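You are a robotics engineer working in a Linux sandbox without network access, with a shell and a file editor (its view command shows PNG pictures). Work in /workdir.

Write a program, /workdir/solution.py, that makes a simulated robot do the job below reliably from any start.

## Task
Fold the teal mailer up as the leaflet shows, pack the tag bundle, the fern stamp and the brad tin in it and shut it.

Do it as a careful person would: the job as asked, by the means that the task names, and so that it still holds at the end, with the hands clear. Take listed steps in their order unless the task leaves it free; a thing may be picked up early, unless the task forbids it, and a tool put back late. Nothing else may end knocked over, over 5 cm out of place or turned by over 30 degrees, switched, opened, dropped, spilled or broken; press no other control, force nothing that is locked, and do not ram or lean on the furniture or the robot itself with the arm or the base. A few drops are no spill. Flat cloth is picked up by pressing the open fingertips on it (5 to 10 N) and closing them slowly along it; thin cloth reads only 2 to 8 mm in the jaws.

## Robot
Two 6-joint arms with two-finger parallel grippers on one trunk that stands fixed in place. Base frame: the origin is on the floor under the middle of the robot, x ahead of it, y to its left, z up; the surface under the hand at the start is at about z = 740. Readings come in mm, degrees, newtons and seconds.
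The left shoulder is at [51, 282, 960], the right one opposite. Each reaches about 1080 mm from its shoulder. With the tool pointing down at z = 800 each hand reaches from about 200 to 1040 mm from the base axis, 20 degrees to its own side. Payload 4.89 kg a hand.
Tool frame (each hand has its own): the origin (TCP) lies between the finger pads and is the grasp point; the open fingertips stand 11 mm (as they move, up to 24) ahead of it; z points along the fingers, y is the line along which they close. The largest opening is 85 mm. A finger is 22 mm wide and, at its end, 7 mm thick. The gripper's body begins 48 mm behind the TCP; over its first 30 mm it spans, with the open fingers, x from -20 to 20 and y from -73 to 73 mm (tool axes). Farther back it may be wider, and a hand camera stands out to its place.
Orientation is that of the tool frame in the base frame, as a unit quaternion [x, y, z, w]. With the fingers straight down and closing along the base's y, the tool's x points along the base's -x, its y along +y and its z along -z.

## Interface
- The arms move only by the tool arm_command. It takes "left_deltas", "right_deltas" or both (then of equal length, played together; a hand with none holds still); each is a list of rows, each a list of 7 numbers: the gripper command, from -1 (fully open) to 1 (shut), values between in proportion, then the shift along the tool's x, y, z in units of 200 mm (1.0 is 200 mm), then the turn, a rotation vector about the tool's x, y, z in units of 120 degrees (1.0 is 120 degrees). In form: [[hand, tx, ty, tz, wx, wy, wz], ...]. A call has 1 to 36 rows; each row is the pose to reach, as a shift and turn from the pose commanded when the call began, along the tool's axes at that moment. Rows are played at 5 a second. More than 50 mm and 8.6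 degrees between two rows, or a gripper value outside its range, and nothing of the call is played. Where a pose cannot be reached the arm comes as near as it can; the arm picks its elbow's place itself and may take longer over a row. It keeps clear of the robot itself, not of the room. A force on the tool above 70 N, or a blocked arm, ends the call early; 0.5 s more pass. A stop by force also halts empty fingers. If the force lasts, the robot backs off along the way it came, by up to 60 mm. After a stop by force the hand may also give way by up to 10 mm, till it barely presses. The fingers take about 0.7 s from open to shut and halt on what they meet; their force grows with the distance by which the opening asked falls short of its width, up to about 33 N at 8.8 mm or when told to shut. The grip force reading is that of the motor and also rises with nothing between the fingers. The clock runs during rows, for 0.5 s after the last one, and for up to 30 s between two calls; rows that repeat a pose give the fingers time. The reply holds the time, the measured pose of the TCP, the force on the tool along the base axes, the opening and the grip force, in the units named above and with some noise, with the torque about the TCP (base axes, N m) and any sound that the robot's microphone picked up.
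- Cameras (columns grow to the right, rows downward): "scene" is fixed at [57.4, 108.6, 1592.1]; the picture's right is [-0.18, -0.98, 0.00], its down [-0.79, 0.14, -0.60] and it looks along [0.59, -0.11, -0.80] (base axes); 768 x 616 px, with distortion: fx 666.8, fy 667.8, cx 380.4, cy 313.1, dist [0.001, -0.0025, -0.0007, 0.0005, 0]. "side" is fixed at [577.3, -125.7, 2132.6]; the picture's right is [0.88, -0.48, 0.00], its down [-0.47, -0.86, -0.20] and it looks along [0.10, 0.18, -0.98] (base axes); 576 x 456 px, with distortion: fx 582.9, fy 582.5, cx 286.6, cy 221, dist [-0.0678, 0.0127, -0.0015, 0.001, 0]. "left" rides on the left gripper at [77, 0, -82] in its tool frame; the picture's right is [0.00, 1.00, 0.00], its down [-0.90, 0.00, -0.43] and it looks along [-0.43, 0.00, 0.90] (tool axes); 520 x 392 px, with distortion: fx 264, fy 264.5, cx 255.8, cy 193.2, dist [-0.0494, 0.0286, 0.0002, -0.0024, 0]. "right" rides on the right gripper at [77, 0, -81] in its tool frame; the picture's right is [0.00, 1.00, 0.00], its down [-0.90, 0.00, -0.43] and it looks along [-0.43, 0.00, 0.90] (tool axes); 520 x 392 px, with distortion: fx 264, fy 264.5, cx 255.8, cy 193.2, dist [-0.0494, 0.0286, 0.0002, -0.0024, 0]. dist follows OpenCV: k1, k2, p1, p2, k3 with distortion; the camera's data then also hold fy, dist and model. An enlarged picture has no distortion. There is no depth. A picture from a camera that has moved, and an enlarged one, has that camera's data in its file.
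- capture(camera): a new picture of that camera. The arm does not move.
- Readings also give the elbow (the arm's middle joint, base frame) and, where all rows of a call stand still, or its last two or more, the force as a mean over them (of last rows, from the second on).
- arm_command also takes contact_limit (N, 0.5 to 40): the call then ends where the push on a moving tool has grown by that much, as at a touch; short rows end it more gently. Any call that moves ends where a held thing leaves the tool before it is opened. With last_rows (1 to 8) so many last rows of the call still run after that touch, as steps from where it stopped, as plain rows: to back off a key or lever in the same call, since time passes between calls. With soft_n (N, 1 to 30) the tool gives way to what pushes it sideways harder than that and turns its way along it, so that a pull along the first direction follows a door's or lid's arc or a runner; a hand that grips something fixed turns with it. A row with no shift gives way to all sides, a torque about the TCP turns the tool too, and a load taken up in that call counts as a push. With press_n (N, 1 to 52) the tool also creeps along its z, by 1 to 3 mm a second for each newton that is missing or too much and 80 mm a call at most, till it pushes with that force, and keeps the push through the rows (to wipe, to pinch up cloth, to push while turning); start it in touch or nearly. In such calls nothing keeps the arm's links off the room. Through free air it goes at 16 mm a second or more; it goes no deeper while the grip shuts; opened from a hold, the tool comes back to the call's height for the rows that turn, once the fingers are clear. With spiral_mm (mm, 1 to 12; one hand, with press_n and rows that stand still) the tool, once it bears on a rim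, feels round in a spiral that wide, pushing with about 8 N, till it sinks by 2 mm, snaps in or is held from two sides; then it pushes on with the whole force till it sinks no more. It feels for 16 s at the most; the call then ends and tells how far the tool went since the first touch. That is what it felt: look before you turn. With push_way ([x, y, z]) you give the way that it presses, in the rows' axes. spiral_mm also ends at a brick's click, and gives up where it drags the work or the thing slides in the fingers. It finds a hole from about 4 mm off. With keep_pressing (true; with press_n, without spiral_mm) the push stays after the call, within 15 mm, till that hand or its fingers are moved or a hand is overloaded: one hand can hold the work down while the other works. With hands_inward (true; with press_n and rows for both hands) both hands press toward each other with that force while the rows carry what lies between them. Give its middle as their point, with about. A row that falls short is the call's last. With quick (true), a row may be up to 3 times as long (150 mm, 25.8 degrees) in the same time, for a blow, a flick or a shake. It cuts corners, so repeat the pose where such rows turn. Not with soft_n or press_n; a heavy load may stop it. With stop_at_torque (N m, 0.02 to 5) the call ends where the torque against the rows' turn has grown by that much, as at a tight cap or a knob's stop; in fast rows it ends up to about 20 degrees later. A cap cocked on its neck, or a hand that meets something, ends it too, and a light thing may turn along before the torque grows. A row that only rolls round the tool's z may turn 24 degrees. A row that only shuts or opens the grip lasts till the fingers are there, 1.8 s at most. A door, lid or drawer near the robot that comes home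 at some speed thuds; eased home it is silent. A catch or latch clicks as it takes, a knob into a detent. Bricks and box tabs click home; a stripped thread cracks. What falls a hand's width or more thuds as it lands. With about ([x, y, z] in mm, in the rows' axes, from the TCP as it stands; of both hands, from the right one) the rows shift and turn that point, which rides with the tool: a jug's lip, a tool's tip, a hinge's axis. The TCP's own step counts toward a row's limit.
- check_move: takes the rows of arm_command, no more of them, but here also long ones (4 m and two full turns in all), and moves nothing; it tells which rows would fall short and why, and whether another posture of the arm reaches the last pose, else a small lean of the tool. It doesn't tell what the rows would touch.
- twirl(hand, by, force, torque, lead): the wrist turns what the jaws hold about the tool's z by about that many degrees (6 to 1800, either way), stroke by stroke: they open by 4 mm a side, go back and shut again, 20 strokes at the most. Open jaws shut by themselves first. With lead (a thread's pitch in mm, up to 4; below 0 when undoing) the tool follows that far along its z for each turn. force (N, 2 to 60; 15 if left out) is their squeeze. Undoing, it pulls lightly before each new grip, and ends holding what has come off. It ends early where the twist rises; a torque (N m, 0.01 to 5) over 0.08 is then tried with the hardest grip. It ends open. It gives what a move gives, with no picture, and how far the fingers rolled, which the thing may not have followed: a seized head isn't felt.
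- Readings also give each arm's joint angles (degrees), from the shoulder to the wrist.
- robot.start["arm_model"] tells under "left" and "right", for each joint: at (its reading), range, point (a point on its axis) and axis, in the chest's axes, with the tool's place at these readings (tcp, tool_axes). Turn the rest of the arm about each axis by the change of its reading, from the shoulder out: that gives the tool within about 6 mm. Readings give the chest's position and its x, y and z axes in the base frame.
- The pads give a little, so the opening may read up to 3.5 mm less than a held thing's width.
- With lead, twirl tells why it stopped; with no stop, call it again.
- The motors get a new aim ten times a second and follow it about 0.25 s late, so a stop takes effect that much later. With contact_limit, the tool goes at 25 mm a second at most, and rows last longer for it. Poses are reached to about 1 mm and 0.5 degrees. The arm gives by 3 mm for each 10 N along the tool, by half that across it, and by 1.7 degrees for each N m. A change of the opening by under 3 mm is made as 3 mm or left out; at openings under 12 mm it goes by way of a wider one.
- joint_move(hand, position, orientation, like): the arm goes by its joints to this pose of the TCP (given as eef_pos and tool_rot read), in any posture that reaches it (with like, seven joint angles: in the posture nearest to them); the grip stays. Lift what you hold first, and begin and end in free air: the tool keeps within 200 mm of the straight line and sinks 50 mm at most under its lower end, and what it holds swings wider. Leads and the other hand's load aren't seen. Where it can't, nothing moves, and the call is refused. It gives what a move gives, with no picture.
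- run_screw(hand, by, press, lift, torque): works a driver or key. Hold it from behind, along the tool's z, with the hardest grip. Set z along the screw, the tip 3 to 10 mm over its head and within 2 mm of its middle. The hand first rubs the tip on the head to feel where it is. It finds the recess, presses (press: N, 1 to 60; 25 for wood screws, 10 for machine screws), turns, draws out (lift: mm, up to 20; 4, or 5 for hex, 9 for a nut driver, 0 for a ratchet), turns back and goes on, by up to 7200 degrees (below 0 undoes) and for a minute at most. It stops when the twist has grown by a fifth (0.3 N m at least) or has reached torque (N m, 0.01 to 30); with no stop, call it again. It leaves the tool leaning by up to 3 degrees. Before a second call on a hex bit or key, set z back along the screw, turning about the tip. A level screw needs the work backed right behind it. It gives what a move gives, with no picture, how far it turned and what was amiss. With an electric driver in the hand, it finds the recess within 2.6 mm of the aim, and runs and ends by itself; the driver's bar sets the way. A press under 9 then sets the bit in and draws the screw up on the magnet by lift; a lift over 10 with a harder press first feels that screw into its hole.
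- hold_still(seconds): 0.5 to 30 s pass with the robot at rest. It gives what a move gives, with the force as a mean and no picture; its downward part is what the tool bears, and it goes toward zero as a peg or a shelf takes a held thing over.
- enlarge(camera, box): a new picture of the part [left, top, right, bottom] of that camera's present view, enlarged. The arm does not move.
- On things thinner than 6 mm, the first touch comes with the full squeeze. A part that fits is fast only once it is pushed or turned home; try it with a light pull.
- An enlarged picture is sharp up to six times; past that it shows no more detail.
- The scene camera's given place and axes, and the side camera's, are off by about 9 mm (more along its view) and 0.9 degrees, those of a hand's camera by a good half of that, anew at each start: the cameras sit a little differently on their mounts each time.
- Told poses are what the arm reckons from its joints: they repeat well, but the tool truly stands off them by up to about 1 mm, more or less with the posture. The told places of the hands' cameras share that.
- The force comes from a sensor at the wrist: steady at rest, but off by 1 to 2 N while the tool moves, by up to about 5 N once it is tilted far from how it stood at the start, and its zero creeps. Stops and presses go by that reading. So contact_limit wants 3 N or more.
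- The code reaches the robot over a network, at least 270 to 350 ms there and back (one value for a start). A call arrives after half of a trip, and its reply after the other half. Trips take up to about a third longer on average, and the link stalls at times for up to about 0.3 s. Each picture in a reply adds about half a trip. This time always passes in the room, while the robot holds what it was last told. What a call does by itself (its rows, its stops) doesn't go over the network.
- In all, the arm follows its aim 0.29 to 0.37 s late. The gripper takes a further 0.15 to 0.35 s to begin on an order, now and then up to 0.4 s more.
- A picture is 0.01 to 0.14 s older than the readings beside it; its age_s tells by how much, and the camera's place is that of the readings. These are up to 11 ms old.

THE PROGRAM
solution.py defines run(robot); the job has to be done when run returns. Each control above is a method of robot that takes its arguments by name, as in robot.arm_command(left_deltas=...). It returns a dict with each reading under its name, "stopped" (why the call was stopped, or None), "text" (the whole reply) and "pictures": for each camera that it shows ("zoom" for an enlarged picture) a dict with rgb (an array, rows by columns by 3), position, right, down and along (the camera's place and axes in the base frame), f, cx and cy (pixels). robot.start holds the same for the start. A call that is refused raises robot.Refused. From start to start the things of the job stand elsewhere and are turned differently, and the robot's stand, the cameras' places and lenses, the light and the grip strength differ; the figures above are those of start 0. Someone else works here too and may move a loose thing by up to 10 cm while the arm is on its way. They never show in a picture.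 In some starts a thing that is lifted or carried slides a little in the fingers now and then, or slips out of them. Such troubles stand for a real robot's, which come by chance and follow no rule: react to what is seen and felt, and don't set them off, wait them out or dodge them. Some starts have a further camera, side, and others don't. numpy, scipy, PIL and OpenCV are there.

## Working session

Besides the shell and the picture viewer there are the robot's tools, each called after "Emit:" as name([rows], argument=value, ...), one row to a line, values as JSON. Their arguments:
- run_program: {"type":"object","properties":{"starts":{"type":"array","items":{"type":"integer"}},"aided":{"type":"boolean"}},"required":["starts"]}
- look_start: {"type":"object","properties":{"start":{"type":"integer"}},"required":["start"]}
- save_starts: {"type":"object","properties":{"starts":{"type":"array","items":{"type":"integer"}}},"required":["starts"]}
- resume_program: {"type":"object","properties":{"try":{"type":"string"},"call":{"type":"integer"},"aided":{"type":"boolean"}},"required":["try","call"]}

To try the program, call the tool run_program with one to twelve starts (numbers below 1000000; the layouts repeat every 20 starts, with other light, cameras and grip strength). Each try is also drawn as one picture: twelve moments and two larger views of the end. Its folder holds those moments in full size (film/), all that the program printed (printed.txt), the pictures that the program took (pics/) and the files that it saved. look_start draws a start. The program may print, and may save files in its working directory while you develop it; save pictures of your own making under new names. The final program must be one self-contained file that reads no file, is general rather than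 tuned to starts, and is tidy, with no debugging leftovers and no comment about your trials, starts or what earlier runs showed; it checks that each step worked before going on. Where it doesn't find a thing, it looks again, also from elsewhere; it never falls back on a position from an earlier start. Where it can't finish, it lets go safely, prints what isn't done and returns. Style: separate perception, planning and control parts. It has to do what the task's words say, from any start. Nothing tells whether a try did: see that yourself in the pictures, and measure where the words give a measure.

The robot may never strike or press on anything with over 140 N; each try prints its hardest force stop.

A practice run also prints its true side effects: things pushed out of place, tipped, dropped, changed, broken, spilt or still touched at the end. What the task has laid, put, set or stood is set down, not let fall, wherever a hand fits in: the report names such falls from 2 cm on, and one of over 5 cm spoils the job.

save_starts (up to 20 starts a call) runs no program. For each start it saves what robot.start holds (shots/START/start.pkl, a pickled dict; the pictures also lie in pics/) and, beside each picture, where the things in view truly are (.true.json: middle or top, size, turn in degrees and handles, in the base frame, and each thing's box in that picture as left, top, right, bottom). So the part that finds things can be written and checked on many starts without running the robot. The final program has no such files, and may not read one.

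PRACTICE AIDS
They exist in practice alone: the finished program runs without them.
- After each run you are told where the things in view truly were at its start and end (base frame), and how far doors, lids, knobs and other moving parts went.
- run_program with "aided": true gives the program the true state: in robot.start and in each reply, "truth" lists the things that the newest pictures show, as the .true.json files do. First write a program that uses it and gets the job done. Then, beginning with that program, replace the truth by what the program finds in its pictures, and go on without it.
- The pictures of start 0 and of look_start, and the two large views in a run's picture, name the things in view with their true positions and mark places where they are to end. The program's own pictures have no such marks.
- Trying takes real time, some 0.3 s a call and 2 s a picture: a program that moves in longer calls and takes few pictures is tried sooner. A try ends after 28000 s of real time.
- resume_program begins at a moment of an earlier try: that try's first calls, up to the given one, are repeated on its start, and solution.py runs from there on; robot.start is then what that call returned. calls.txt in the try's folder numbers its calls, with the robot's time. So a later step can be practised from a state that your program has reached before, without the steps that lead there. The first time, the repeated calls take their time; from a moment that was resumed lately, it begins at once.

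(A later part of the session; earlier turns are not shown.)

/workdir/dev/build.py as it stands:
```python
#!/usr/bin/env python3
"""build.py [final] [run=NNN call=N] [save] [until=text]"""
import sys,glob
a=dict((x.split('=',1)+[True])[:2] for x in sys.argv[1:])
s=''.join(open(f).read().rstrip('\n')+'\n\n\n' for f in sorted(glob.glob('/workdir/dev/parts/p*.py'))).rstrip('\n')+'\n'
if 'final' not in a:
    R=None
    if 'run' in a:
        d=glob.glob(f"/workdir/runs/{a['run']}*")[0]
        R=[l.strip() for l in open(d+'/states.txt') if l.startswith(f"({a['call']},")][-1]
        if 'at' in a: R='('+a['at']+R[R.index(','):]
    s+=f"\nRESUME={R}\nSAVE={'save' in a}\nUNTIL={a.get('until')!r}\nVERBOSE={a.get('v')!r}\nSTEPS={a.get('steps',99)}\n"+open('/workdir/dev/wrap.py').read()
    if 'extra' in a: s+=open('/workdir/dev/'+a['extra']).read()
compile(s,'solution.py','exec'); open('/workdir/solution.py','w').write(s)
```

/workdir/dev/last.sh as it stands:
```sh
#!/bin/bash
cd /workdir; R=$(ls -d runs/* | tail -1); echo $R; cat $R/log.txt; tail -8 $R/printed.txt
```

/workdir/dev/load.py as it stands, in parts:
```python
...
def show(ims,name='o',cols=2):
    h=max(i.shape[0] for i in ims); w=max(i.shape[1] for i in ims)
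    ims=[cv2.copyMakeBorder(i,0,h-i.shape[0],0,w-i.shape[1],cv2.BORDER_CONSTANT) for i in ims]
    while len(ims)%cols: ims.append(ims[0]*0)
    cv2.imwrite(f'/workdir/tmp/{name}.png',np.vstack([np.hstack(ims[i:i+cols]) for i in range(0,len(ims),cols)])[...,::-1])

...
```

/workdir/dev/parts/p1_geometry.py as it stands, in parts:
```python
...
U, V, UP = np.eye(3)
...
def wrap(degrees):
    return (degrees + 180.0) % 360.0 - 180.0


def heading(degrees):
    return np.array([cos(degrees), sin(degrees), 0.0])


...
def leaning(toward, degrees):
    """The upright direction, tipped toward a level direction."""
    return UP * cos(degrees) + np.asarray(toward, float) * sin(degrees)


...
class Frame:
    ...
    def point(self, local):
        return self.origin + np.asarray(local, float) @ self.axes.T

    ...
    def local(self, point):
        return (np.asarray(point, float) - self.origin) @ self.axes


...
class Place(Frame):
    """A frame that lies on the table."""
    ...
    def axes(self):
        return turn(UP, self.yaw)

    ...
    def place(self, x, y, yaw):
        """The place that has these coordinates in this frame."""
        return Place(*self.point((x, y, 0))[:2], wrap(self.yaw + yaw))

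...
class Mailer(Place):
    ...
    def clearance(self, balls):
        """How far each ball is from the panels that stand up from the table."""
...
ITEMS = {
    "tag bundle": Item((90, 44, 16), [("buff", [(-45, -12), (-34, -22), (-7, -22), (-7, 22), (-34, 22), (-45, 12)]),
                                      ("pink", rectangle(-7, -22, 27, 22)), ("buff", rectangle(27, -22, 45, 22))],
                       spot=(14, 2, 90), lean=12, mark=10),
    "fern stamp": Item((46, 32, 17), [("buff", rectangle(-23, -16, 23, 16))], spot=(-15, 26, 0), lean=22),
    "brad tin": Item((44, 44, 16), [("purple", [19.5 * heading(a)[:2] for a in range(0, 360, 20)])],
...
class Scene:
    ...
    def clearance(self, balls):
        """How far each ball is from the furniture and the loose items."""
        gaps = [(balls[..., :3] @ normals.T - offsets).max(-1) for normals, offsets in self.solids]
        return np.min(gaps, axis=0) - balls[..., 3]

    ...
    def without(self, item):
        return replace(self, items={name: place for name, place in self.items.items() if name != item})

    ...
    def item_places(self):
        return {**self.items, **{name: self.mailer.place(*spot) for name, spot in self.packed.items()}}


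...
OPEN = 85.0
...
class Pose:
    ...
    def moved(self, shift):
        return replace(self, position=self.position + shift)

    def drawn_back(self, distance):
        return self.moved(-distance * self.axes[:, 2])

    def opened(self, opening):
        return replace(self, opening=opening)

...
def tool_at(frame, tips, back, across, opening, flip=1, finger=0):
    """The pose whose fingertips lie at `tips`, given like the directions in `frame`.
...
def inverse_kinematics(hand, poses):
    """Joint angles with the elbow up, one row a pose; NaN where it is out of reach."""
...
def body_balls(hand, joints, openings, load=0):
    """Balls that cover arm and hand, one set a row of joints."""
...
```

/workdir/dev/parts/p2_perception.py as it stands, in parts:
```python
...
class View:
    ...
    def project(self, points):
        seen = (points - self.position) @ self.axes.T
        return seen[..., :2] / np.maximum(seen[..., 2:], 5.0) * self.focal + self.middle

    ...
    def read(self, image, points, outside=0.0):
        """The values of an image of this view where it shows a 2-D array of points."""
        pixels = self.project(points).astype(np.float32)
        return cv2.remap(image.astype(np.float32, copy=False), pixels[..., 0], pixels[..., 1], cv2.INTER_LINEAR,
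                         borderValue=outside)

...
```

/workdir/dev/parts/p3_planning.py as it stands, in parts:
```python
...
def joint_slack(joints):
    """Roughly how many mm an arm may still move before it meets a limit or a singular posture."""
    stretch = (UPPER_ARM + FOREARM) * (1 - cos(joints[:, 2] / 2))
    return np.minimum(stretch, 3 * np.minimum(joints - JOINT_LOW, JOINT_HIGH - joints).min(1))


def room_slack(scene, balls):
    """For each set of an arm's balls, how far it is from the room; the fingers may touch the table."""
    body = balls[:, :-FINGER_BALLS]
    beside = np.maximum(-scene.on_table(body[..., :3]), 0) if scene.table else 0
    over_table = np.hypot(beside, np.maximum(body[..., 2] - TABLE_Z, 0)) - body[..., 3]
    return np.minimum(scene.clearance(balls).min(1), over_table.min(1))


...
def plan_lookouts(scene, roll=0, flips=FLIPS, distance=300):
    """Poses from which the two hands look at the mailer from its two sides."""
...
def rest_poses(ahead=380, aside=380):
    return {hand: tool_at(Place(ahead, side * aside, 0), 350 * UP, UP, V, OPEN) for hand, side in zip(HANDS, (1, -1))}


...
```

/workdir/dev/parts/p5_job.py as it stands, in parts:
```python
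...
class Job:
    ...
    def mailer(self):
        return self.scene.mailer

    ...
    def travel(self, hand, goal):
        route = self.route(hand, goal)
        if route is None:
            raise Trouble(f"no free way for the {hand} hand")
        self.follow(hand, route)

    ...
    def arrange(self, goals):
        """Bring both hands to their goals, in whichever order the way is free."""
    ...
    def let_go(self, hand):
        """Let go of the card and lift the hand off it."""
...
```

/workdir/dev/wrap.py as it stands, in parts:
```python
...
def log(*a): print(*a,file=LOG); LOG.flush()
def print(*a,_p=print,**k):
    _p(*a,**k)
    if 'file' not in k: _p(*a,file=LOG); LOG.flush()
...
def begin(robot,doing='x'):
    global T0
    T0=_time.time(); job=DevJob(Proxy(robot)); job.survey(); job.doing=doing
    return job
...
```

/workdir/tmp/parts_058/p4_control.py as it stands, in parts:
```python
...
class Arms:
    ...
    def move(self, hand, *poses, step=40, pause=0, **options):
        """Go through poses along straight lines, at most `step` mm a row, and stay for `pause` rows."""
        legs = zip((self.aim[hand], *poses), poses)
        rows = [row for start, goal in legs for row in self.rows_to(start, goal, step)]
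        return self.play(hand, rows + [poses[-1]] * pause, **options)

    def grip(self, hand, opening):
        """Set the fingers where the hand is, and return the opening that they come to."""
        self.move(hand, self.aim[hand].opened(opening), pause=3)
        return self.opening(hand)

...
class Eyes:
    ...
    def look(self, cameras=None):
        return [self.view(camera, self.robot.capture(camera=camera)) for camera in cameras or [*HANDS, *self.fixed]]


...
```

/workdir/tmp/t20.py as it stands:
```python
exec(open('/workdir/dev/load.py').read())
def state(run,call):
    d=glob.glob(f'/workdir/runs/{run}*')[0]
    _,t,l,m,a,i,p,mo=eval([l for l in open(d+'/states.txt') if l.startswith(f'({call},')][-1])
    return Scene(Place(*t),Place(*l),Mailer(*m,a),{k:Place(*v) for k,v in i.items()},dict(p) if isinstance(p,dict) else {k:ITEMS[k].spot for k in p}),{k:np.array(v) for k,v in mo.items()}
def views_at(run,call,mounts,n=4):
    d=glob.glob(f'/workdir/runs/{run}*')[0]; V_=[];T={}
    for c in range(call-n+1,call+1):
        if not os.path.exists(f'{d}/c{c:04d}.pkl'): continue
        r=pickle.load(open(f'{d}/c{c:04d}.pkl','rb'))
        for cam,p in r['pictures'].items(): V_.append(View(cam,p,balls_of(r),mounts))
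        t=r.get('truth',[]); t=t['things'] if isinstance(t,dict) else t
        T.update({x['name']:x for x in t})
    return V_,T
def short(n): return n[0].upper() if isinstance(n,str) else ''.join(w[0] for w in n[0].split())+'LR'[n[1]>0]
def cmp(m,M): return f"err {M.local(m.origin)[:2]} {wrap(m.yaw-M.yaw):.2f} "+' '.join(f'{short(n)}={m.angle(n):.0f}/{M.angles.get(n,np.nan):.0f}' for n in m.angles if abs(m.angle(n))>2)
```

```bash
cd /workdir; for s in 40 49 50; do echo == $s; sed -n '/^pack the tag/,/wing in/p' runs/060_start$s/log.txt | sed 's/F=[0-9].*//' | cut -c1-250; done; echo; for s in 41 42 43 45 46 47 51; do grep "packed" runs/060_start$s/log.txt | tail -1 | sed 's/array//g'; done
```

```text
== 40
pack the tag bundle [right slack 30] #382 real=1165
   aim moved=0.6 ov=0.78 #396 t=1096 err [-0.3  1.1] 0.0 
   #398 STOP stopped in row 17 (right hand): the force on the tool changed by as much as was asked; the commanded pose now 
  inspect ov=0.77 #412 t=1138 err [0.8 1.3] 0.1 
   packed [(array([39.2,  1.7, 93. ]), array([40.1,  3.4, 11. ]), 94, 0)]
pack the fern stamp [right slack 28] #412 real=1220
   #422 STOP stopped in row 19 (right hand): the force on the tool changed by as much as was asked; the commanded pose now 
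trouble with 'pack the fern stamp': no free way for the right hand
  inspect ov=0.77 #431 t=1205 err [0.6 1.4] 0.0 
   packed [(array([39.2,  1.7, 93. ]), array([40.1,  3.4, 11. ]), 94, 0)]
pack the fern stamp [right slack 27] #431 real=1249
trouble with 'pack the fern stamp': the fingers missed the fern stamp
  inspect ov=0.77 #447 t=1255 err [0.5 1.3] 0.0 
   packed [(array([39.2,  1.7, 93. ]), array([40.1,  3.4, 11. ]), 94, 0), (array([  10.4,  -22.8, -177. ]), array([126.6, 193.8,   8. ]), -12, 0)]
pack the brad tin [right slack 30] #447 real=1273
   aim moved=0.6 ov=0.75 #459 t=1289 err [-0.1  1.3] 0.1 
   #461 STOP stopped in row 17 (right hand): the force on the tool changed by as much as was asked; the commanded pose now 
  inspect ov=0.72 #471 t=1322 err [0.5 1.2] -0.0 
   packed [(array([39.2,  1.7, 93. ]), array([43.9,  2.9, 11. ]), 95, 0), (array([  10.4,  -22.8, -177. ]), array([126.4, 193.6,   8. ]), -12, 0), (array([-20.8, -18.6,   0. ]), array([-14.7, -18. ,  11. ]), -97, 0)]
bend the right wing in [right slack 30] #471 real=1304
== 49
pack the tag bundle [right slack 30] #357 real=1104
   #365 STOP stopped in row 36 (right hand): the held thing left the tool; the commanded pose is now the measured one
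trouble with 'pack the tag bundle': stopped in row 36 (right hand): the held thing left the tool; the commanded pose is now the measured one
  inspect ov=0.85 #373 t=963 err [-0.6  0.2] -0.0 
   packed []
pack the tag bundle [right slack 30] #373 real=1167
   aim moved=1.1 ov=0.72 #386 t=1016 err [-0.5  0.5] -0.2 
   #388 STOP stopped in row 17 (right hand): the force on the tool changed by as much as was asked; the commanded pose now 
  inspect ov=0.74 #402 t=1059 err [-0.3 -0.1] -0.1 
   packed [(array([41.7,  2.3, 94. ]), array([40.7,  3.6, 11. ]), 93, 0)]
pack the fern stamp [right slack 30] #402 real=1219
   aim moved=0.5 ov=0.75 #415 t=1098 err [-0.5  0.1] -0.2 
   #417 STOP stopped in row 17 (right hand): the force on the tool changed by as much as was asked; the commanded pose now 
  inspect ov=0.68 #427 t=1131 err [-0.3 -0.2] -0.1 
   packed [(array([41.7,  2.3, 94. ]), array([41. ,  4.3, 11. ]), 93, 0), (array([-14.8,  27.4, 179. ]), array([-15.5,  28. ,  11. ]), 179, 0)]
pack the brad tin [left slack 30] #427 real=1252
   aim moved=0.4 ov=0.69 #440 t=1174 err [-0.1 -0.4] -0.1 
   #442 STOP stopped in row 17 (left hand): the force on the tool changed by as much as was asked; the commanded pose now l
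  inspect ov=0.63 #452 t=1208 err [-0.3 -0.2] -0.2 
   packed [(array([41.7,  2.3, 94. ]), array([43.6,  3.4, 11. ]), 95, 0), (array([-14.8,  27.4, 179. ]), array([-15.4,  29. ,  11. ]), 179, 0), (array([-14.4, -20.1,   0. ]), array([-14.7, -20.7,  11. ]), 116, 0)]
bend the right wing in [right slack 30] #452 real=1289
== 50
pack the tag bundle [right slack 30] #382 real=1159
   aim moved=1.0 ov=0.76 #395 t=1052 err [1. 1.] 0.1 
   #397 STOP stopped in row 17 (right hand): the force on the tool changed by as much as was asked; the commanded pose now 
  inspect ov=0.78 #411 t=1094 err [0.8 0.1] 0.2 
   packed [(array([41.9,  1.3, 95. ]), array([41.3,  3.7, 11. ]), 94, 0)]
pack the fern stamp [right slack 22] #411 real=1212
   #421 STOP stopped in row 19 (right hand): the force on the tool changed by as much as was asked; the commanded pose now 
trouble with 'pack the fern stamp': no free way for the right hand
  inspect ov=0.78 #430 t=1164 err [0.7 0.1] 0.2 
   packed [(array([41.9,  1.3, 95. ]), array([41.3,  3.7, 11. ]), 94, 0)]
pack the fern stamp [right slack 22] #430 real=1241
   #439 STOP stopped in row 16 (right hand): the held thing left the tool; the commanded pose is now the measured one
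   #439 heard: thud
trouble with 'pack the fern stamp': stopped in row 16 (right hand): the held thing left the tool; the commanded pose is now the measured one
  inspect ov=0.78 #446 t=1221 err [0.7 0. ] 0.1 
   packed [(array([41.9,  1.3, 95. ]), array([41.3,  3.7, 11. ]), 94, 0)]
pack the fern stamp [right slack 30] #446 real=1277
trouble with 'pack the fern stamp': the fern stamp has moved
  inspect ov=0.78 #458 t=1280 err [0.7 0.1] 0.1 
   packed [(array([41.9,  1.3, 95. ]), array([41.3,  3.7, 11. ]), 94, 0)]
pack the fern stamp [right slack 30] #458 real=1302
trouble with 'pack the fern stamp': the fern stamp has moved
  inspect ov=0.78 #470 t=1332 err [0.8 0.1] 0.1 
   packed [(array([41.9,  1.3, 95. ]), array([41.3,  3.7, 11. ]), 94, 0)]
pack the fern stamp [right slack 30] #470 real=1326
trouble with 'pack the fern stamp': the fern stamp has moved
  inspect ov=0.78 #483 t=1386 err [0.6 0.1] 0.2 
   packed [(array([41.9,  1.3, 95. ]), array([41.3,  3.7, 11. ]), 94, 0)]
ENDED Lost("'pack the fern stamp' keeps failing")


   packed [(([43.1, -0.4, 94. ]), ([47.5,  0.1, 11. ]), 91, 0), (([ -14.8,   26.6, -180. ]), ([-15.2,  26.2,  11. ]), 0, 0), (([-14.5, -22.3,   0. ]), ([-14.3, -22.3,  11. ]), 20, 0)]
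   packed [(([43.7,  1.6, 94. ]), ([46.2,  3.2, 11. ]), 92, 0), (([-14.4,  25.7, 179. ]), ([-15.6,  25.6,  11. ]), 179, 0), (([-15.1, -20.2,   0. ]), ([-15.5, -20. ,  11. ]), 87, 0)]
   packed [(([41.7,  1.3, 94. ]), ([45.8,  3.1, 11. ]), 96, 0), (([ -14.7,   24.8, -180. ]), ([-14.1,  25.6,  11. ]), -180, 0), (([-15.1, -20. ,   0. ]), ([-13.9, -19.4,  11. ]), 74, 0)]
   packed [(([41.6,  1.6, 94. ]), ([46. ,  3.8, 11. ]), 95, 0), (([ -13.6,   28.7, -179. ]), ([-14.2,  28.5,  11. ]), 1, 0), (([-14.5, -20.1,   0. ]), ([-13.9, -20. ,  11. ]), 20, 0)]
   packed [(([39.9,  1.8, 94. ]), ([43.4,  2.9, 11. ]), 96, 0), (([ -15.7,   27.8, -180. ]), ([-15.2,  28.4,  11. ]), -179, 0), (([-15.7, -20.5,   0. ]), ([-14.5, -19.9,  11. ]), -96, 0)]
   packed [(([40.3,  0.9, 94. ]), ([45.4,  3.6, 11. ]), 95, 0), (([ -14.6,   26.4, -180. ]), ([-16.3,  27.2,  11. ]), -180, 0), (([-14.8, -19.3,   0. ]), ([-15.1, -18.5,  11. ]), 11, 0)]
   packed [(([41.4,  1.4, 95. ]), ([43.3,  3.2, 11. ]), 92, 0), (([-14.5,  24.5,   1. ]), ([-14.3,  26.2,  11. ]), -180, 0), (([-16.2, -19.4,   0. ]), ([-16.3, -19.3,  11. ]), -53, 0)]
```

```bash
cd /workdir; sed -n '/^raise the back/,$p' runs/060_start48/log.txt | head -24| cut -c1-220; grep -h "^raise\|^roll\|^slide" runs/060_start48/log.txt; grep "^slide\|^pack\|^roll" runs/060_start44/log.txt
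```

```text
raise the back wall and roll a side wall in [left slack 28] #208 real=868
   aim moved=0.3 ov=0.97 #215 t=645 err [0.5 0.1] -0.3 
   aim moved=0.4 ov=0.95 #221 t=652 err [0.6 0. ] -0.3 
   #238 STOP stopped in row 4 (right hand): the held thing left the tool; the commanded pose is now the measured one
   aim moved=0.1 ov=0.97 #244 t=704 err [0.2 0.4] -0.3 F=90/89 B=89/87 feL=87/88 beL=92/90 feR=88/87 beR=92/91
   aim moved=1.7 ov=0.96 #262 t=737 err [0.8 0.4] -0.1 F=90/88 B=89/88 feL=87/88 beL=92/90 feR=88/87 beR=92/91 oR=33/34 tR=4/3 iR=6/7
   #280 STOP stopped in row 2 (right hand): the held thing left the tool; the commanded pose is now the measured one
trouble with 'raise the back wall and roll a side wall in': the side wall squeezed to 45.5 mm, which is not three layers
  inspect ov=0.94 #292 t=808 err [ 0.5 -0.3] -0.2 F=90/88 B=43/43 feL=87/87 beL=92/88 feR=88/87 beR=92/89 oR=52/52 tR=38/57 iR=65/36
raise the back wall and roll a side wall in [left slack 12] #292 real=1009
   aim moved=0.2 ov=0.97 #299 t=837 err [ 0.5 -0.2] -0.2 
   aim moved=22.9 ov=0.96 #305 t=845 err [-8.3 -0.2] -0.1 
   #310 STOP stopped in row 4 (right hand): the held thing left the tool; the commanded pose is now the measured one
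   aim moved=5.0 ov=0.96 #316 t=868 err [1.2 0.4] 0.0 F=90/88 B=89/88 feL=87/88 beL=92/90 feR=88/87 beR=92/89 oR=52/41 tR=38/57 iR=65/36
   aim moved=0.2 ov=0.96 #321 t=874 err [0.8 0.3] 0.1 F=90/88 B=89/88 feL=87/88 beL=92/90 feR=88/87 beR=92/89 oR=52/41 tR=38/57 iR=65/36
   #334 STOP stopped in row 3 (right hand): the held thing left the tool; the commanded pose is now the measured one
   #340 STOP stopped in row 2 (right hand): the held thing left the tool; the commanded pose is now the measured one
trouble with 'raise the back wall and roll a side wall in': the side wall squeezed to 85.0 mm, which is not three layers
  inspect ov=0.94 #352 t=951 err [0.5 0.1] 0.1 F=90/88 B=44/43 feL=87/87 beL=92/87 feR=88/86 beR=92/87 oR=42/41 tR=41/54 iR=66/48
slide to [-187.4 -169.   -41.6] [left slack 23] #352 real=1110
   aim moved=1.1 ov=0.95 #358 t=976 err [0.8 0.9] 0.3 
  inspect ov=0.94 #370 t=1011 err [0.1 0.5] 0.1 F=90/89 B=44/43 feL=87/87 beL=92/87 feR=88/86 beR=92/87 oR=42/41 tR=41/54 iR=66/48
raise the back wall and roll a side wall in [right slack 15] #370 real=1143
   aim moved=1.3 ov=0.97 #377 t=1040 err [-0.8  0.1] -0.1 
slide to [-230.4 -153.8    7.7] [left slack 30] #154 real=774
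raise the back wall and roll a side wall in [left slack 28] #208 real=868
raise the back wall and roll a side wall in [left slack 12] #292 real=1009
slide to [-187.4 -169.   -41.6] [left slack 23] #352 real=1110
raise the back wall and roll a side wall in [right slack 15] #370 real=1143
raise the back wall and roll a side wall in [right slack 8] #411 real=1216
slide to [-241.3  -36.2    6.9] [left slack 30] #56 real=548
slide to [-173.7  -79.     5.8] [left slack 30] #294 real=988
roll the left side wall in [left slack 22] #311 real=1019
pack the tag bundle [right slack 22] #376 real=1118
```

```bash
cd /workdir; ls runs/060_start40 | head -30 | tr '\n' ' '; cat > tmp/t41.py <<'E'
exec(open('/workdir/tmp/t20.py').read())
run,call=sys.argv[1],int(sys.argv[2])
sc,mo=state(run,call)
n=int(sys.argv[3]) if len(sys.argv)>3 else 4
V_,T=views_at(run,call,mo,n)
for k in ITEMS:
    if k in T: print(k,T[k]['centre'],T[k]['yaw'],T[k]['tilt'],sc.item_places().get(k))
ims=[]
for v in V_:
    im=np.clip(v.rgb,0,255).astype(np.uint8).copy()
    for k,p in sc.item_places().items():
        q=v.project(p.point([(*c,ITEMS[k].size[2]) for c in ITEMS[k].outline]))
        cv2.polylines(im,[q.astype(np.int32)],True,(255,255,0),1)
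    ims.append(im)
show(ims,cols=2)
E
python3 tmp/t41.py 060_start40 447
```

```text
c0003.pkl c0004.pkl c0005.pkl c0006.pkl c0009.pkl c0010.pkl c0015.pkl c0016.pkl c0020.pkl c0021.pkl c0025.pkl c0026.pkl c0027.pkl c0028.pkl c0031.pkl c0032.pkl c0033.pkl c0034.pkl c0055.pkl c0056.pkl c0057.pkl c0058.pkl c0061.pkl c0062.pkl c0063.pkl c0064.pkl c0067.pkl c0068.pkl c0069.pkl c0070.pkl tag bundle [500.0, 137.0, 751.0] 8.0 0 Place(x=np.float64(499.58072503045344), y=np.float64(137.4564002854624), yaw=7.030000000000001)
fern stamp [696.0, 64.0, 748.0] -98.0 0 Place(x=np.float64(473.1172749179404), y=np.float64(164.4633587988258), yaw=97.02999999999997)
brad tin [754.0, -53.0, 748.0] -142.0 0 Place(x=755.5, y=-52.36, yaw=-45.0)
```

View /workdir/tmp/o.png

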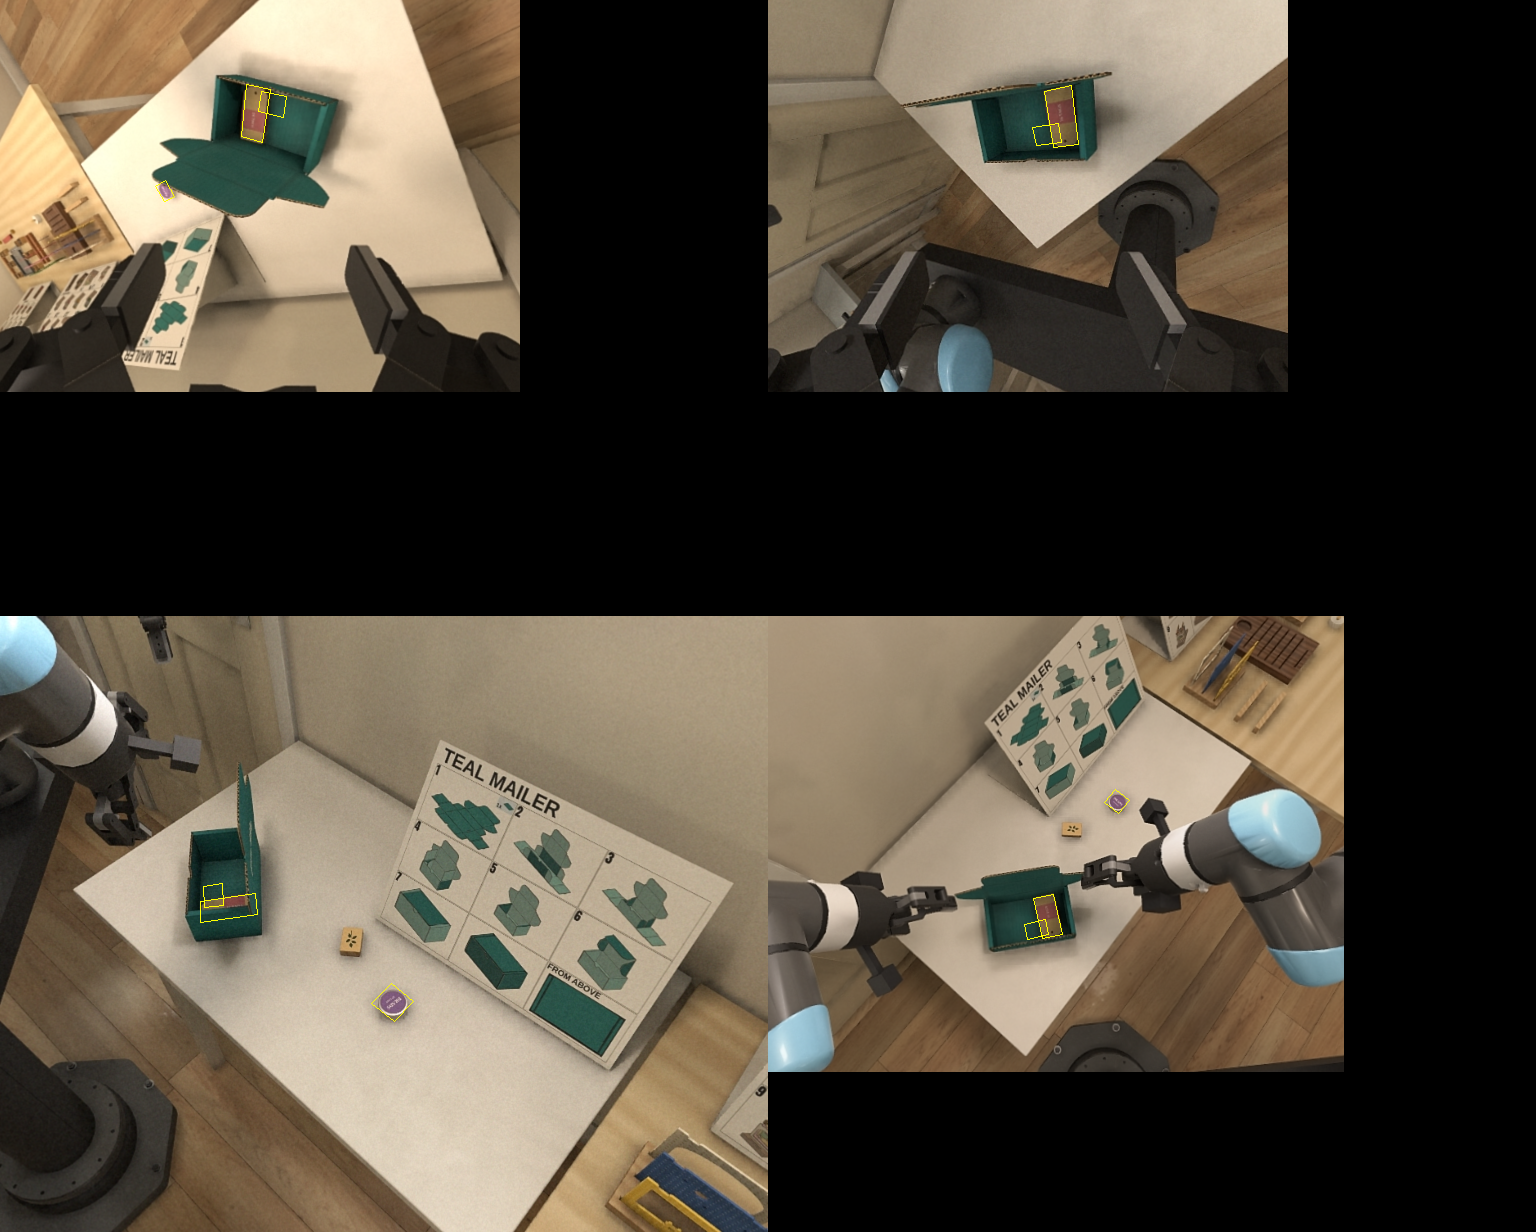

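```bash
cd /workdir; python3 tmp/t41.py 060_start50 458 8; grep -n "^4[34]" runs/060_start50/calls.txt | cut -c1-160 | head -24
```

```text
tag bundle [522.0, 78.0, 751.0] 22.0 0 Place(x=np.float64(520.365719078647), y=np.float64(76.02583307640981), yaw=22.769999999999982)
fern stamp [607.0, 195.0, 748.0] 97.0 180 Place(x=401.2, y=398.8, yaw=-44.0)
brad tin [788.0, 31.0, 748.0] 141.0 0 Place(x=788.2, y=30.8, yaw=-45.0)
43:43 170.5 s arm_command
44:44 172.1 s arm_command
430:430 1165.9 s capture
431:431 1172.2 s arm_command
432:432 1180.5 s arm_command
433:433 1187.2 s arm_command
434:434 1187.5 s capture
435:435 1189.5 s arm_command
436:436 1191.9 s arm_command
437:437 1194.3 s arm_command
438:438 1196.3 s arm_command
439:439 1201.5 s arm_command
440:440 1209.8 s arm_command
441:441 1216.6 s arm_command
442:442 1221.2 s arm_command
443:443 1221.5 s capture
444:444 1222.0 s capture
445:445 1222.4 s capture
446:446 1222.9 s capture
447:447 1237.3 s arm_command
448:448 1245.5 s arm_command
449:449 1252.4 s arm_command
```

View /workdir/tmp/o.png

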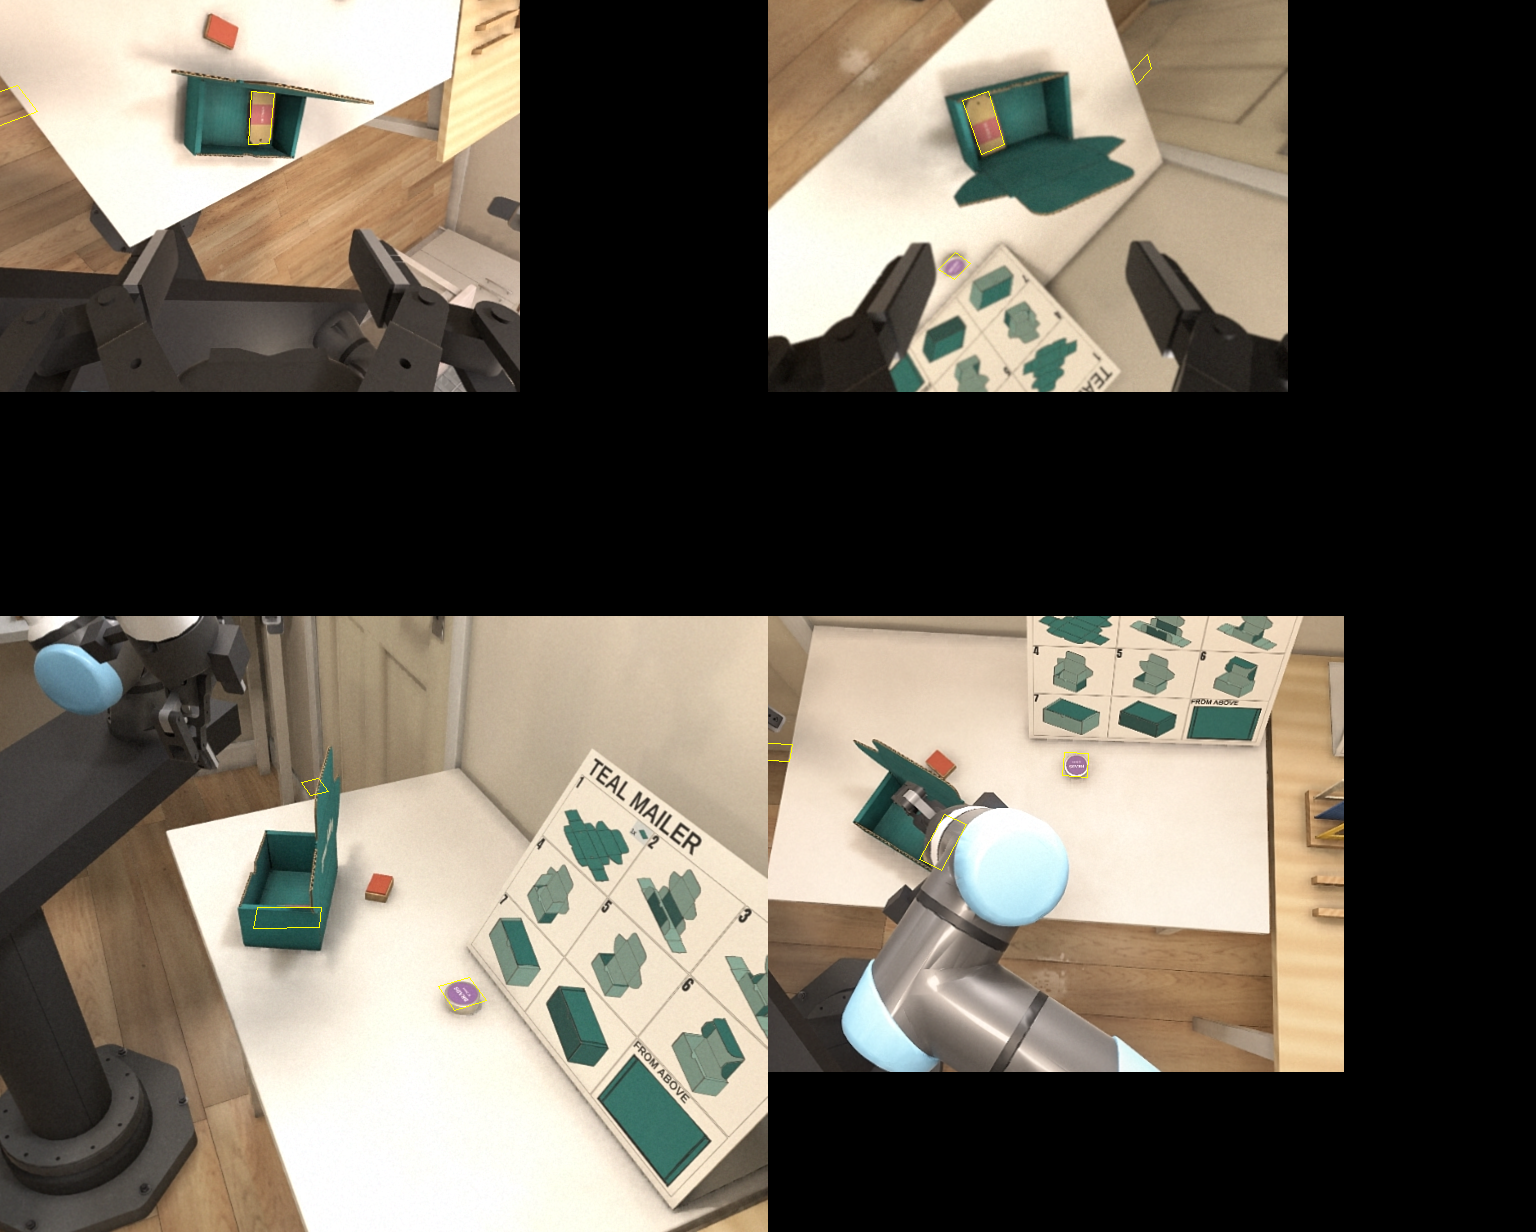

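```bash
cd /workdir; grep "^pack the tag" runs/060_start4[1235]/log.txt runs/060_start51/log.txt; cat > dev/x5.py <<'E'
def run(robot):
    job=begin(robot,'flip'); arms=job.arms; hand='right'; P=job.p; n=[0]
    job.arrange({'left':plan_lookouts(job.scene)['left'],'right':tool_at(job.scene.table,(60,-140,300),UP,U,OPEN)})
    def T(name):
        t=P.T[name]; return t
    def shots(tag,name):
        c=T(name)['centre']; V_=[]
        for d,az in ((110,-90),(330,-60)):
            pl=Place(c[0],c[1],job.scene.table.yaw)
            try: job.travel(hand,tool_at(pl,(0,0,d),leaning(heading(az),15),-U,OPEN))
            except Trouble as t: log(t)
            job.eyes.look([hand])
        job.eyes.look(job.eyes.fixed)
        t=T(name); log(tag,name,'#',P.n,t['centre'],t['yaw'],t['tilt'],{k:v for k,v in t.items() if k in('size',)})
    for name,w,h0,h1,off in (('fern stamp',46,17,32,0),('brad tin',44,16,44,0),('tag bundle',44,16,90,90)):
        t=T(name); yaw=t['yaw']+off if name!='brad tin' else job.scene.table.yaw
        yaw=min((yaw,yaw+180),key=lambda y:abs(wrap(y-job.scene.table.yaw)))
        pl=Place(*t['centre'][:2],yaw)
        job.scene=job.scene.without(name)
        def g(pl,z,lean,o): 
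            p=tool_at(pl,(0,0,z),leaning(-V,lean),-U,w); return p.moved(p.axes[:,2]*4).opened(o)
        try:
            job.travel(hand,g(pl,120,50,w+20)); arms.move(hand,g(pl,h0/2+8,50,w+20),step=20); arms.grip(hand,w-12)
            to=job.scene.table.place(*(job.scene.table.local(pl.origin)[:2]*(1,0)+(0,-140)),0)
            arms.move(hand,g(pl,90,50,w-12),g(to,90,0,w-12),g(to,90,-40,w-12))
            arms.move(hand,g(to,h1/2+6,-40,w-12),step=4,contact_limit=4); arms.grip(hand,w+20); arms.move(hand,arms.aim[hand].drawn_back(60))
            shots('edge',name)
            t=T(name); pl=Place(*t['centre'][:2],to.yaw)
            job.travel(hand,g(pl,140,50,w+20)); arms.move(hand,g(pl,t['centre'][2]-740+3,50,w+20),step=20); arms.grip(hand,w-12)
            arms.move(hand,g(pl,90,50,w-12),g(pl,90,-40,w-12))
            arms.move(hand,g(pl,h0/2+10,-40,w-12),step=4,contact_limit=4); arms.grip(hand,w+20); arms.move(hand,arms.aim[hand].drawn_back(60))
            shots('down',name)
        except Trouble as t:
            log('T',t); arms.grip(hand,80); job.let_go(hand)
E
c=$(grep "^pack the tag" runs/060_start51/log.txt | sed 's/.*#\([0-9]*\).*/\1/'); echo $c; python3 dev/build.py save run=060_start51 call=$c extra=x5.py
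```

```text
runs/060_start41/log.txt:pack the tag bundle [right slack 30] #381 real=1167
runs/060_start42/log.txt:pack the tag bundle [right slack 25] #379 real=1114
runs/060_start43/log.txt:pack the tag bundle [right slack 25] #361 real=1100
runs/060_start45/log.txt:pack the tag bundle [right slack 30] #407 real=1150
runs/060_start51/log.txt:pack the tag bundle [right slack 13] #376 real=1164
376
```

Emit:
resume_program(try="060_start51", call=376, aided=true)

```text
start 51: the program ran to its end; ended at 985 s after 14 calls; force stops 0; side effects: fern stamp was let fall 4 cm into its place; picture: runs/061_start51/film.png
truly, at the start (base frame, mm): teal mailer middle [513.0, 149.0, 741.0], turned -22.0 degrees; tag bundle middle [699.0, -82.0, 748.0], turned -126.0 degrees; teal mailer inside top [514.0, 152.0, 743.0], turned -22.0 degrees; fern stamp middle [607.0, -68.0, 748.0], turned 103.0 degrees; brad tin middle [770.0, -127.0, 748.0], turned -97.0 degrees; teal mailer right lid wing middle [671.0, 265.0, 741.0], turned to 0.0 degrees (shut 90.0, open 0.0); teal mailer lid middle [577.0, 304.0, 741.0], turned to -0.0 degrees (shut 90.0, open 0.0); teal mailer tuck flap middle [608.0, 378.0, 741.0], turned to -0.0 degrees (shut 90.0, open 0.0); teal mailer right back ear middle [644.0, 185.0, 741.0], turned to 0.0 degrees (shut 90.0, open 0.0); teal mailer back wall middle [545.0, 227.0, 741.0], turned to -0.0 degrees (shut 90.0, open 0.0); teal mailer left lid wing middle [483.0, 343.0, 741.0], turned to 0.0 degrees (shut 90.0, open 0.0); teal mailer right outer wall middle [625.0, 102.0, 741.0], turned to -0.0 degrees (shut 90.0, open 0.0); teal mailer left back ear middle [445.0, 267.0, 741.0], turned to 0.0 degrees (shut 90.0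, open 0.0); teal mailer right wall top middle [659.0, 88.0, 741.0], turned to -0.0 degrees (shut 90.0, open 0.0); teal mailer right inner wall middle [693.0, 74.0, 741.0], turned to -0.0 degrees (shut 90.0, open 0.0); teal mailer left outer wall middle [400.0, 195.0, 741.0], turned to -0.0 degrees (shut 90.0, open 0.0)
truly, at the end (base frame, mm): teal mailer middle [575.0, 150.0, 741.0], turned -63.0 degrees; tag bundle middle [699.0, -82.0, 748.0], turned -126.0 degrees; teal mailer inside top [579.0, 152.0, 743.0], turned -63.0 degrees; fern stamp middle [638.0, -37.0, 756.0], turned 135.0 degrees; brad tin middle [770.0, -127.0, 748.0], turned -97.0 degrees; teal mailer right lid wing middle [670.0, 84.0, 858.0], turned to -1.5 degrees (shut 90.0, open 0.0); teal mailer right wall top middle [614.0, 74.0, 809.0], turned to 85.7 degrees (shut 90.0, open 0.0); teal mailer right outer wall middle [616.0, 71.0, 775.0], turned to 89.6 degrees (shut 90.0, open 0.0); teal mailer right back ear middle [640.0, 88.0, 774.0], turned to 89.4 degrees (shut 90.0, open 0.0); teal mailer right inner wall middle [613.0, 78.0, 776.0], turned to 93.7 degrees (shut 90.0, open 0.0); teal mailer right front ear middle [589.0, 61.0, 774.0], turned to 89.5 degrees (shut 90.0, open 0.0); teal mailer lid middle [622.0, 174.0, 858.0], turned to -0.2 degrees (shut 90.0, open 0.0); teal mailer back wall middle [621.0, 174.0, 775.0], turned to 89.2 degrees (shut 90.0, open 0.0); teal mailer tuck flap middle [623.0, 175.0, 938.0], turned to -0.0 degrees (shut 90.0, open 0.0); teal mailer front wall middle [529.0, 126.0, 775.0], turned to 89.9 degrees (shut 90.0, open 0.0); teal mailer left lid wing middle [576.0, 264.0, 858.0], turned to 0.1 degrees (shut 90.0, open 0.0)
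truly, parts that move: teal mailer right lid wing turns from 90 (shut) to 0 (open) degrees: 0 at the start, -1.7 to 0.1 on the way, -1.5 at the end; teal mailer lid turns from 90 (shut) to 0 (open) degrees: -0 at the start, -0.2 to -0 on the way, -0.2 at the end; teal mailer tuck flap turns from 90 (shut) to 0 (open) degrees: -0 at the start, -0 to -0 on the way, -0 at the end; teal mailer right back ear turns from 90 (shut) to 0 (open) degrees: 0 at the start, 0 to 169.3 on the way, 89.4 at the end; teal mailer back wall turns from 90 (shut) to 0 (open) degrees: -0 at the start, -0 to 89.2 on the way, 89.2 at the end; teal mailer left lid wing turns from 90 (shut) to 0 (open) degrees: 0 at the start, 0 to 0.1 on the way, 0.1 at the end; teal mailer right outer wall turns from 90 (shut) to 0 (open) degrees: -0 at the start, -0.2 to 90.4 on the way, 89.6 at the end; teal mailer left back ear turns from 90 (shut) to 0 (open) degrees: 0 at the start, 0 to 168.4 on the way, 89.4 at the end
```

```bash
cd /workdir; dev/last.sh
```

```text
runs/061_start51
   #385 STOP stopped in row 10 (right hand): the force on the tool changed by as much as was asked; the commanded pose now 
   #387 right hand out of reach, approached as far as the arm can: row 2 (row 2: joint 3 at its end (1 is at the shoulder); short by 12.0 mm and 0.0 degrees)
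T the right hand fell short of its path
T no free way for the right hand
T no free way for the right hand
```

```bash
cd /workdir; cat > dev/x5.py <<'E'
def run(robot):
    job=begin(robot,'flip'); arms=job.arms; hand='right'; P=job.p; tb=job.scene.table
    job.travel('left',rest_poses(380,520)['left'])
    def T(name): return P.T[name]
    def ok(poses):
        j=inverse_kinematics(hand,poses)
        if np.isnan(j).any(): return -999
        b=body_balls(hand,j,[p.opening for p in poses])
        return min(joint_slack(j).min(),room_slack(job.scene,b).min()+15,job.mailer.clearance(b).min(),200-np.abs(np.diff(j[:,5])).max())
    def shots(tag,name):
        c=T(name)['centre']
        for d in (110,330):
            pl=Place(c[0],c[1],0)
            best=max((tool_at(pl,(0,0,d),leaning(heading(az),15),heading(az+90),OPEN) for az in range(0,360,30)),key=lambda p:ok([p,p]))
            try: job.travel(hand,best)
            except Trouble as t: log(t)
            job.eyes.look([hand])
        job.eyes.look(job.eyes.fixed)
        t=T(name); log(tag,name,'#',P.n,t['centre'],t['yaw'],t['tilt'])
    spots={'fern stamp':(40,-190),'brad tin':(150,-170),'tag bundle':(260,-120)}
    for name,w,h0,h1,off in (('fern stamp',46,17,32,0),('brad tin',44,16,44,0),('tag bundle',44,16,90,90)):
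        job.scene=job.scene.without(name)
        def g(pl,z,lean,o): 
            p=tool_at(pl,(0,0,z),leaning(-V,lean),-U,w); return p.moved(p.axes[:,2]*4).opened(o)
        t=T(name); yaws=[t['yaw']+off,t['yaw']+off+180] if name!='brad tin' else range(0,360,20)
        try:
            for tag,ha,hb in (('edge',h0,h1),('down',h1,h0)):
                t=T(name); c=t['centre']
                def path(y,y2,s):
                    pl=Place(c[0],c[1],y); to=Place(*tb.point((*spots[name],0))[:2],y2)
                    return [g(pl,130,s*45,w+20),g(pl,c[2]-740+4,s*45,w+20),g(pl,110,s*45,w-12),g(to,110,0,w-12),g(to,110,-s*45,w-12),g(to,hb/2+7,-s*45,w-12)],y2
                opts=[path(y,y+d,s) for y in yaws for d in range(-90,91,30) for s in ((1,-1) if tag=='edge' else (S,))]
                k=int(np.argmax([ok(p) for p,_ in opts])); p,y2=opts[k]; log(name,tag,ok(p))
                if tag=='edge': S=(1,-1)[k%2]; yaws=[y2]
                job.travel(hand,p[0]); arms.move(hand,p[1],step=20); log(arms.grip(hand,w-12))
                arms.move(hand,*p[2:5]); arms.move(hand,p[5],step=12); arms.grip(hand,w+20); arms.move(hand,arms.aim[hand].drawn_back(50),arms.aim[hand].drawn_back(50).moved(60*UP))
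                shots(tag,name)
        except Trouble as t:
            log('T',t); arms.grip(hand,80); job.let_go(hand)
E
python3 dev/build.py save run=060_start51 call=376 extra=x5.py
```

```text
(no output)
```

Emit:
resume_program(try="060_start51", call=376, aided=true)

```text
start 51: the program ran to its end; ended at 1168 s after 74 calls; force stops 0; side effects: none; picture: runs/062_start51/film.png
truly, at the start (base frame, mm): teal mailer middle [513.0, 149.0, 741.0], turned -22.0 degrees; tag bundle middle [699.0, -82.0, 748.0], turned -126.0 degrees; teal mailer inside top [514.0, 152.0, 743.0], turned -22.0 degrees; fern stamp middle [607.0, -68.0, 748.0], turned 103.0 degrees; brad tin middle [770.0, -127.0, 748.0], turned -97.0 degrees; teal mailer right lid wing middle [671.0, 265.0, 741.0], turned to 0.0 degrees (shut 90.0, open 0.0); teal mailer lid middle [577.0, 304.0, 741.0], turned to -0.0 degrees (shut 90.0, open 0.0); teal mailer tuck flap middle [608.0, 378.0, 741.0], turned to -0.0 degrees (shut 90.0, open 0.0); teal mailer right back ear middle [644.0, 185.0, 741.0], turned to 0.0 degrees (shut 90.0, open 0.0); teal mailer back wall middle [545.0, 227.0, 741.0], turned to -0.0 degrees (shut 90.0, open 0.0); teal mailer left lid wing middle [483.0, 343.0, 741.0], turned to 0.0 degrees (shut 90.0, open 0.0); teal mailer right outer wall middle [625.0, 102.0, 741.0], turned to -0.0 degrees (shut 90.0, open 0.0); teal mailer left back ear middle [445.0, 267.0, 741.0], turned to 0.0 degrees (shut 90.0, open 0.0); teal mailer right wall top middle [659.0, 88.0, 741.0], turned to -0.0 degrees (shut 90.0, open 0.0); teal mailer right inner wall middle [693.0, 74.0, 741.0], turned to -0.0 degrees (shut 90.0, open 0.0); teal mailer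 left outer wall middle [400.0, 195.0, 741.0], turned to -0.0 degrees (shut 90.0, open 0.0)
truly, at the end (base frame, mm): teal mailer middle [570.0, 148.0, 741.0], turned -68.0 degrees; tag bundle middle [823.0, -183.0, 785.0], turned 54.0 degrees; teal mailer inside top [574.0, 150.0, 743.0], turned -68.0 degrees; fern stamp middle [617.0, -71.0, 748.0], turned -45.0 degrees; brad tin middle [700.0, -156.0, 748.0], turned -123.0 degrees; teal mailer right lid wing middle [658.0, 73.0, 858.0], turned to -1.2 degrees (shut 90.0, open 0.0); mailer leaflet middle [985.0, 59.0, 873.0], turned -45.0 degrees; teal mailer left lid wing middle [583.0, 262.0, 858.0], turned to 0.1 degrees (shut 90.0, open 0.0); blue sky card middle [1081.0, -362.0, 803.0], turned -45.0 degrees; yellow fence card middle [1055.0, -387.0, 803.0], turned -45.0 degrees; cream arch card middle [1106.0, -336.0, 803.0], turned -45.0 degrees; teal mailer tuck flap middle [621.0, 168.0, 938.0], turned to -0.0 degrees (shut 90.0, open 0.0); teal mailer right wall top middle [602.0, 69.0, 809.0], turned to 85.7 degrees (shut 90.0, open 0.0); door middle [298.0, 935.0, 999.0], turned to 0.0 degrees (shut 0.0, open 100.0); teal mailer left wall top middle [539.0, 228.0, 808.0], turned to 91.8 degrees (shut 90.0, open 0.0); teal mailer right back ear middle [629.0, 80.0, 774.0], turned to 89.4 degrees (shut 90.0, open 0.0)
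truly, parts that move: teal mailer right lid wing turns from 90 (shut) to 0 (open) degrees: 0 at the start, -1.2 to 0 on the way, -1.2 at the end; teal mailer lid turns from 90 (shut) to 0 (open) degrees: -0 at the start, -0.1 to -0 on the way, -0.1 at the end; teal mailer tuck flap turns from 90 (shut) to 0 (open) degrees: -0 at the start, -0 to -0 on the way, -0 at the end; teal mailer right back ear turns from 90 (shut) to 0 (open) degrees: 0 at the start, 0 to 89.4 on the way, 89.4 at the end; teal mailer back wall turns from 90 (shut) to 0 (open) degrees: -0 at the start, -0 to 89.2 on the way, 89.2 at the end; teal mailer left lid wing turns from 90 (shut) to 0 (open) degrees: 0 at the start, 0 to 0.1 on the way, 0.1 at the end; teal mailer right outer wall turns from 90 (shut) to 0 (open) degrees: -0 at the start, -0 to 89.6 on the way, 89.6 at the end; teal mailer left back ear turns from 90 (shut) to 0 (open) degrees: 0 at the start, 0 to 0 on the way, 0 at the end
```

```bash
cd /workdir; dev/last.sh
```

```text
runs/062_start51
fern stamp edge 35.547542061975264
46.0
edge fern stamp # 391 [612.0, -72.0, 756.0] 43.0 90
fern stamp down 13.941064714977657
46.0
down fern stamp # 406 [617.0, -71.0, 748.0] -45.0 180
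brad tin edge 22.091467593364428
44.0
edge brad tin # 420 [698.0, -138.0, 762.0] -130.0 82
brad tin down 21.285897857662007
43.5
down brad tin # 433 [704.0, -135.0, 757.0] -151.0 151
tag bundle edge 66.11412548444525
44.0
edge tag bundle # 449 [823.0, -183.0, 785.0] 54.0 90
tag bundle down -999
T no free way for the right hand
```

```bash
cd /workdir; cat > tmp/t42.py <<'E'
exec(open('/workdir/tmp/t20.py').read())
sc,mo=state('060_start51',376)
ims=[]
for call,name in ((391,'fern stamp'),(406,'fern stamp'),(420,'brad tin'),(433,'brad tin'),(449,'brad tin'),(449,'tag bundle')):
    V_,T=views_at('062_start51',call,mo,7)
    row=[]
    for v in V_[-4:]:
        c=v.project(np.array(T[name]['centre']))
        s=v.focal[0]*130/np.linalg.norm(v.position-T[name]['centre'])
        M=np.array([[250/s,0,125-c[0]*250/s],[0,250/s,125-c[1]*250/s]])
        row.append(cv2.warpAffine(np.clip(v.rgb,0,255).astype(np.uint8),M,(250,250),flags=cv2.INTER_CUBIC))
    while len(row)<4: row.append(row[0]*0)
    ims+=row
show(ims,cols=8)
E
python3 tmp/t42.py
```

```text
(no output)
```

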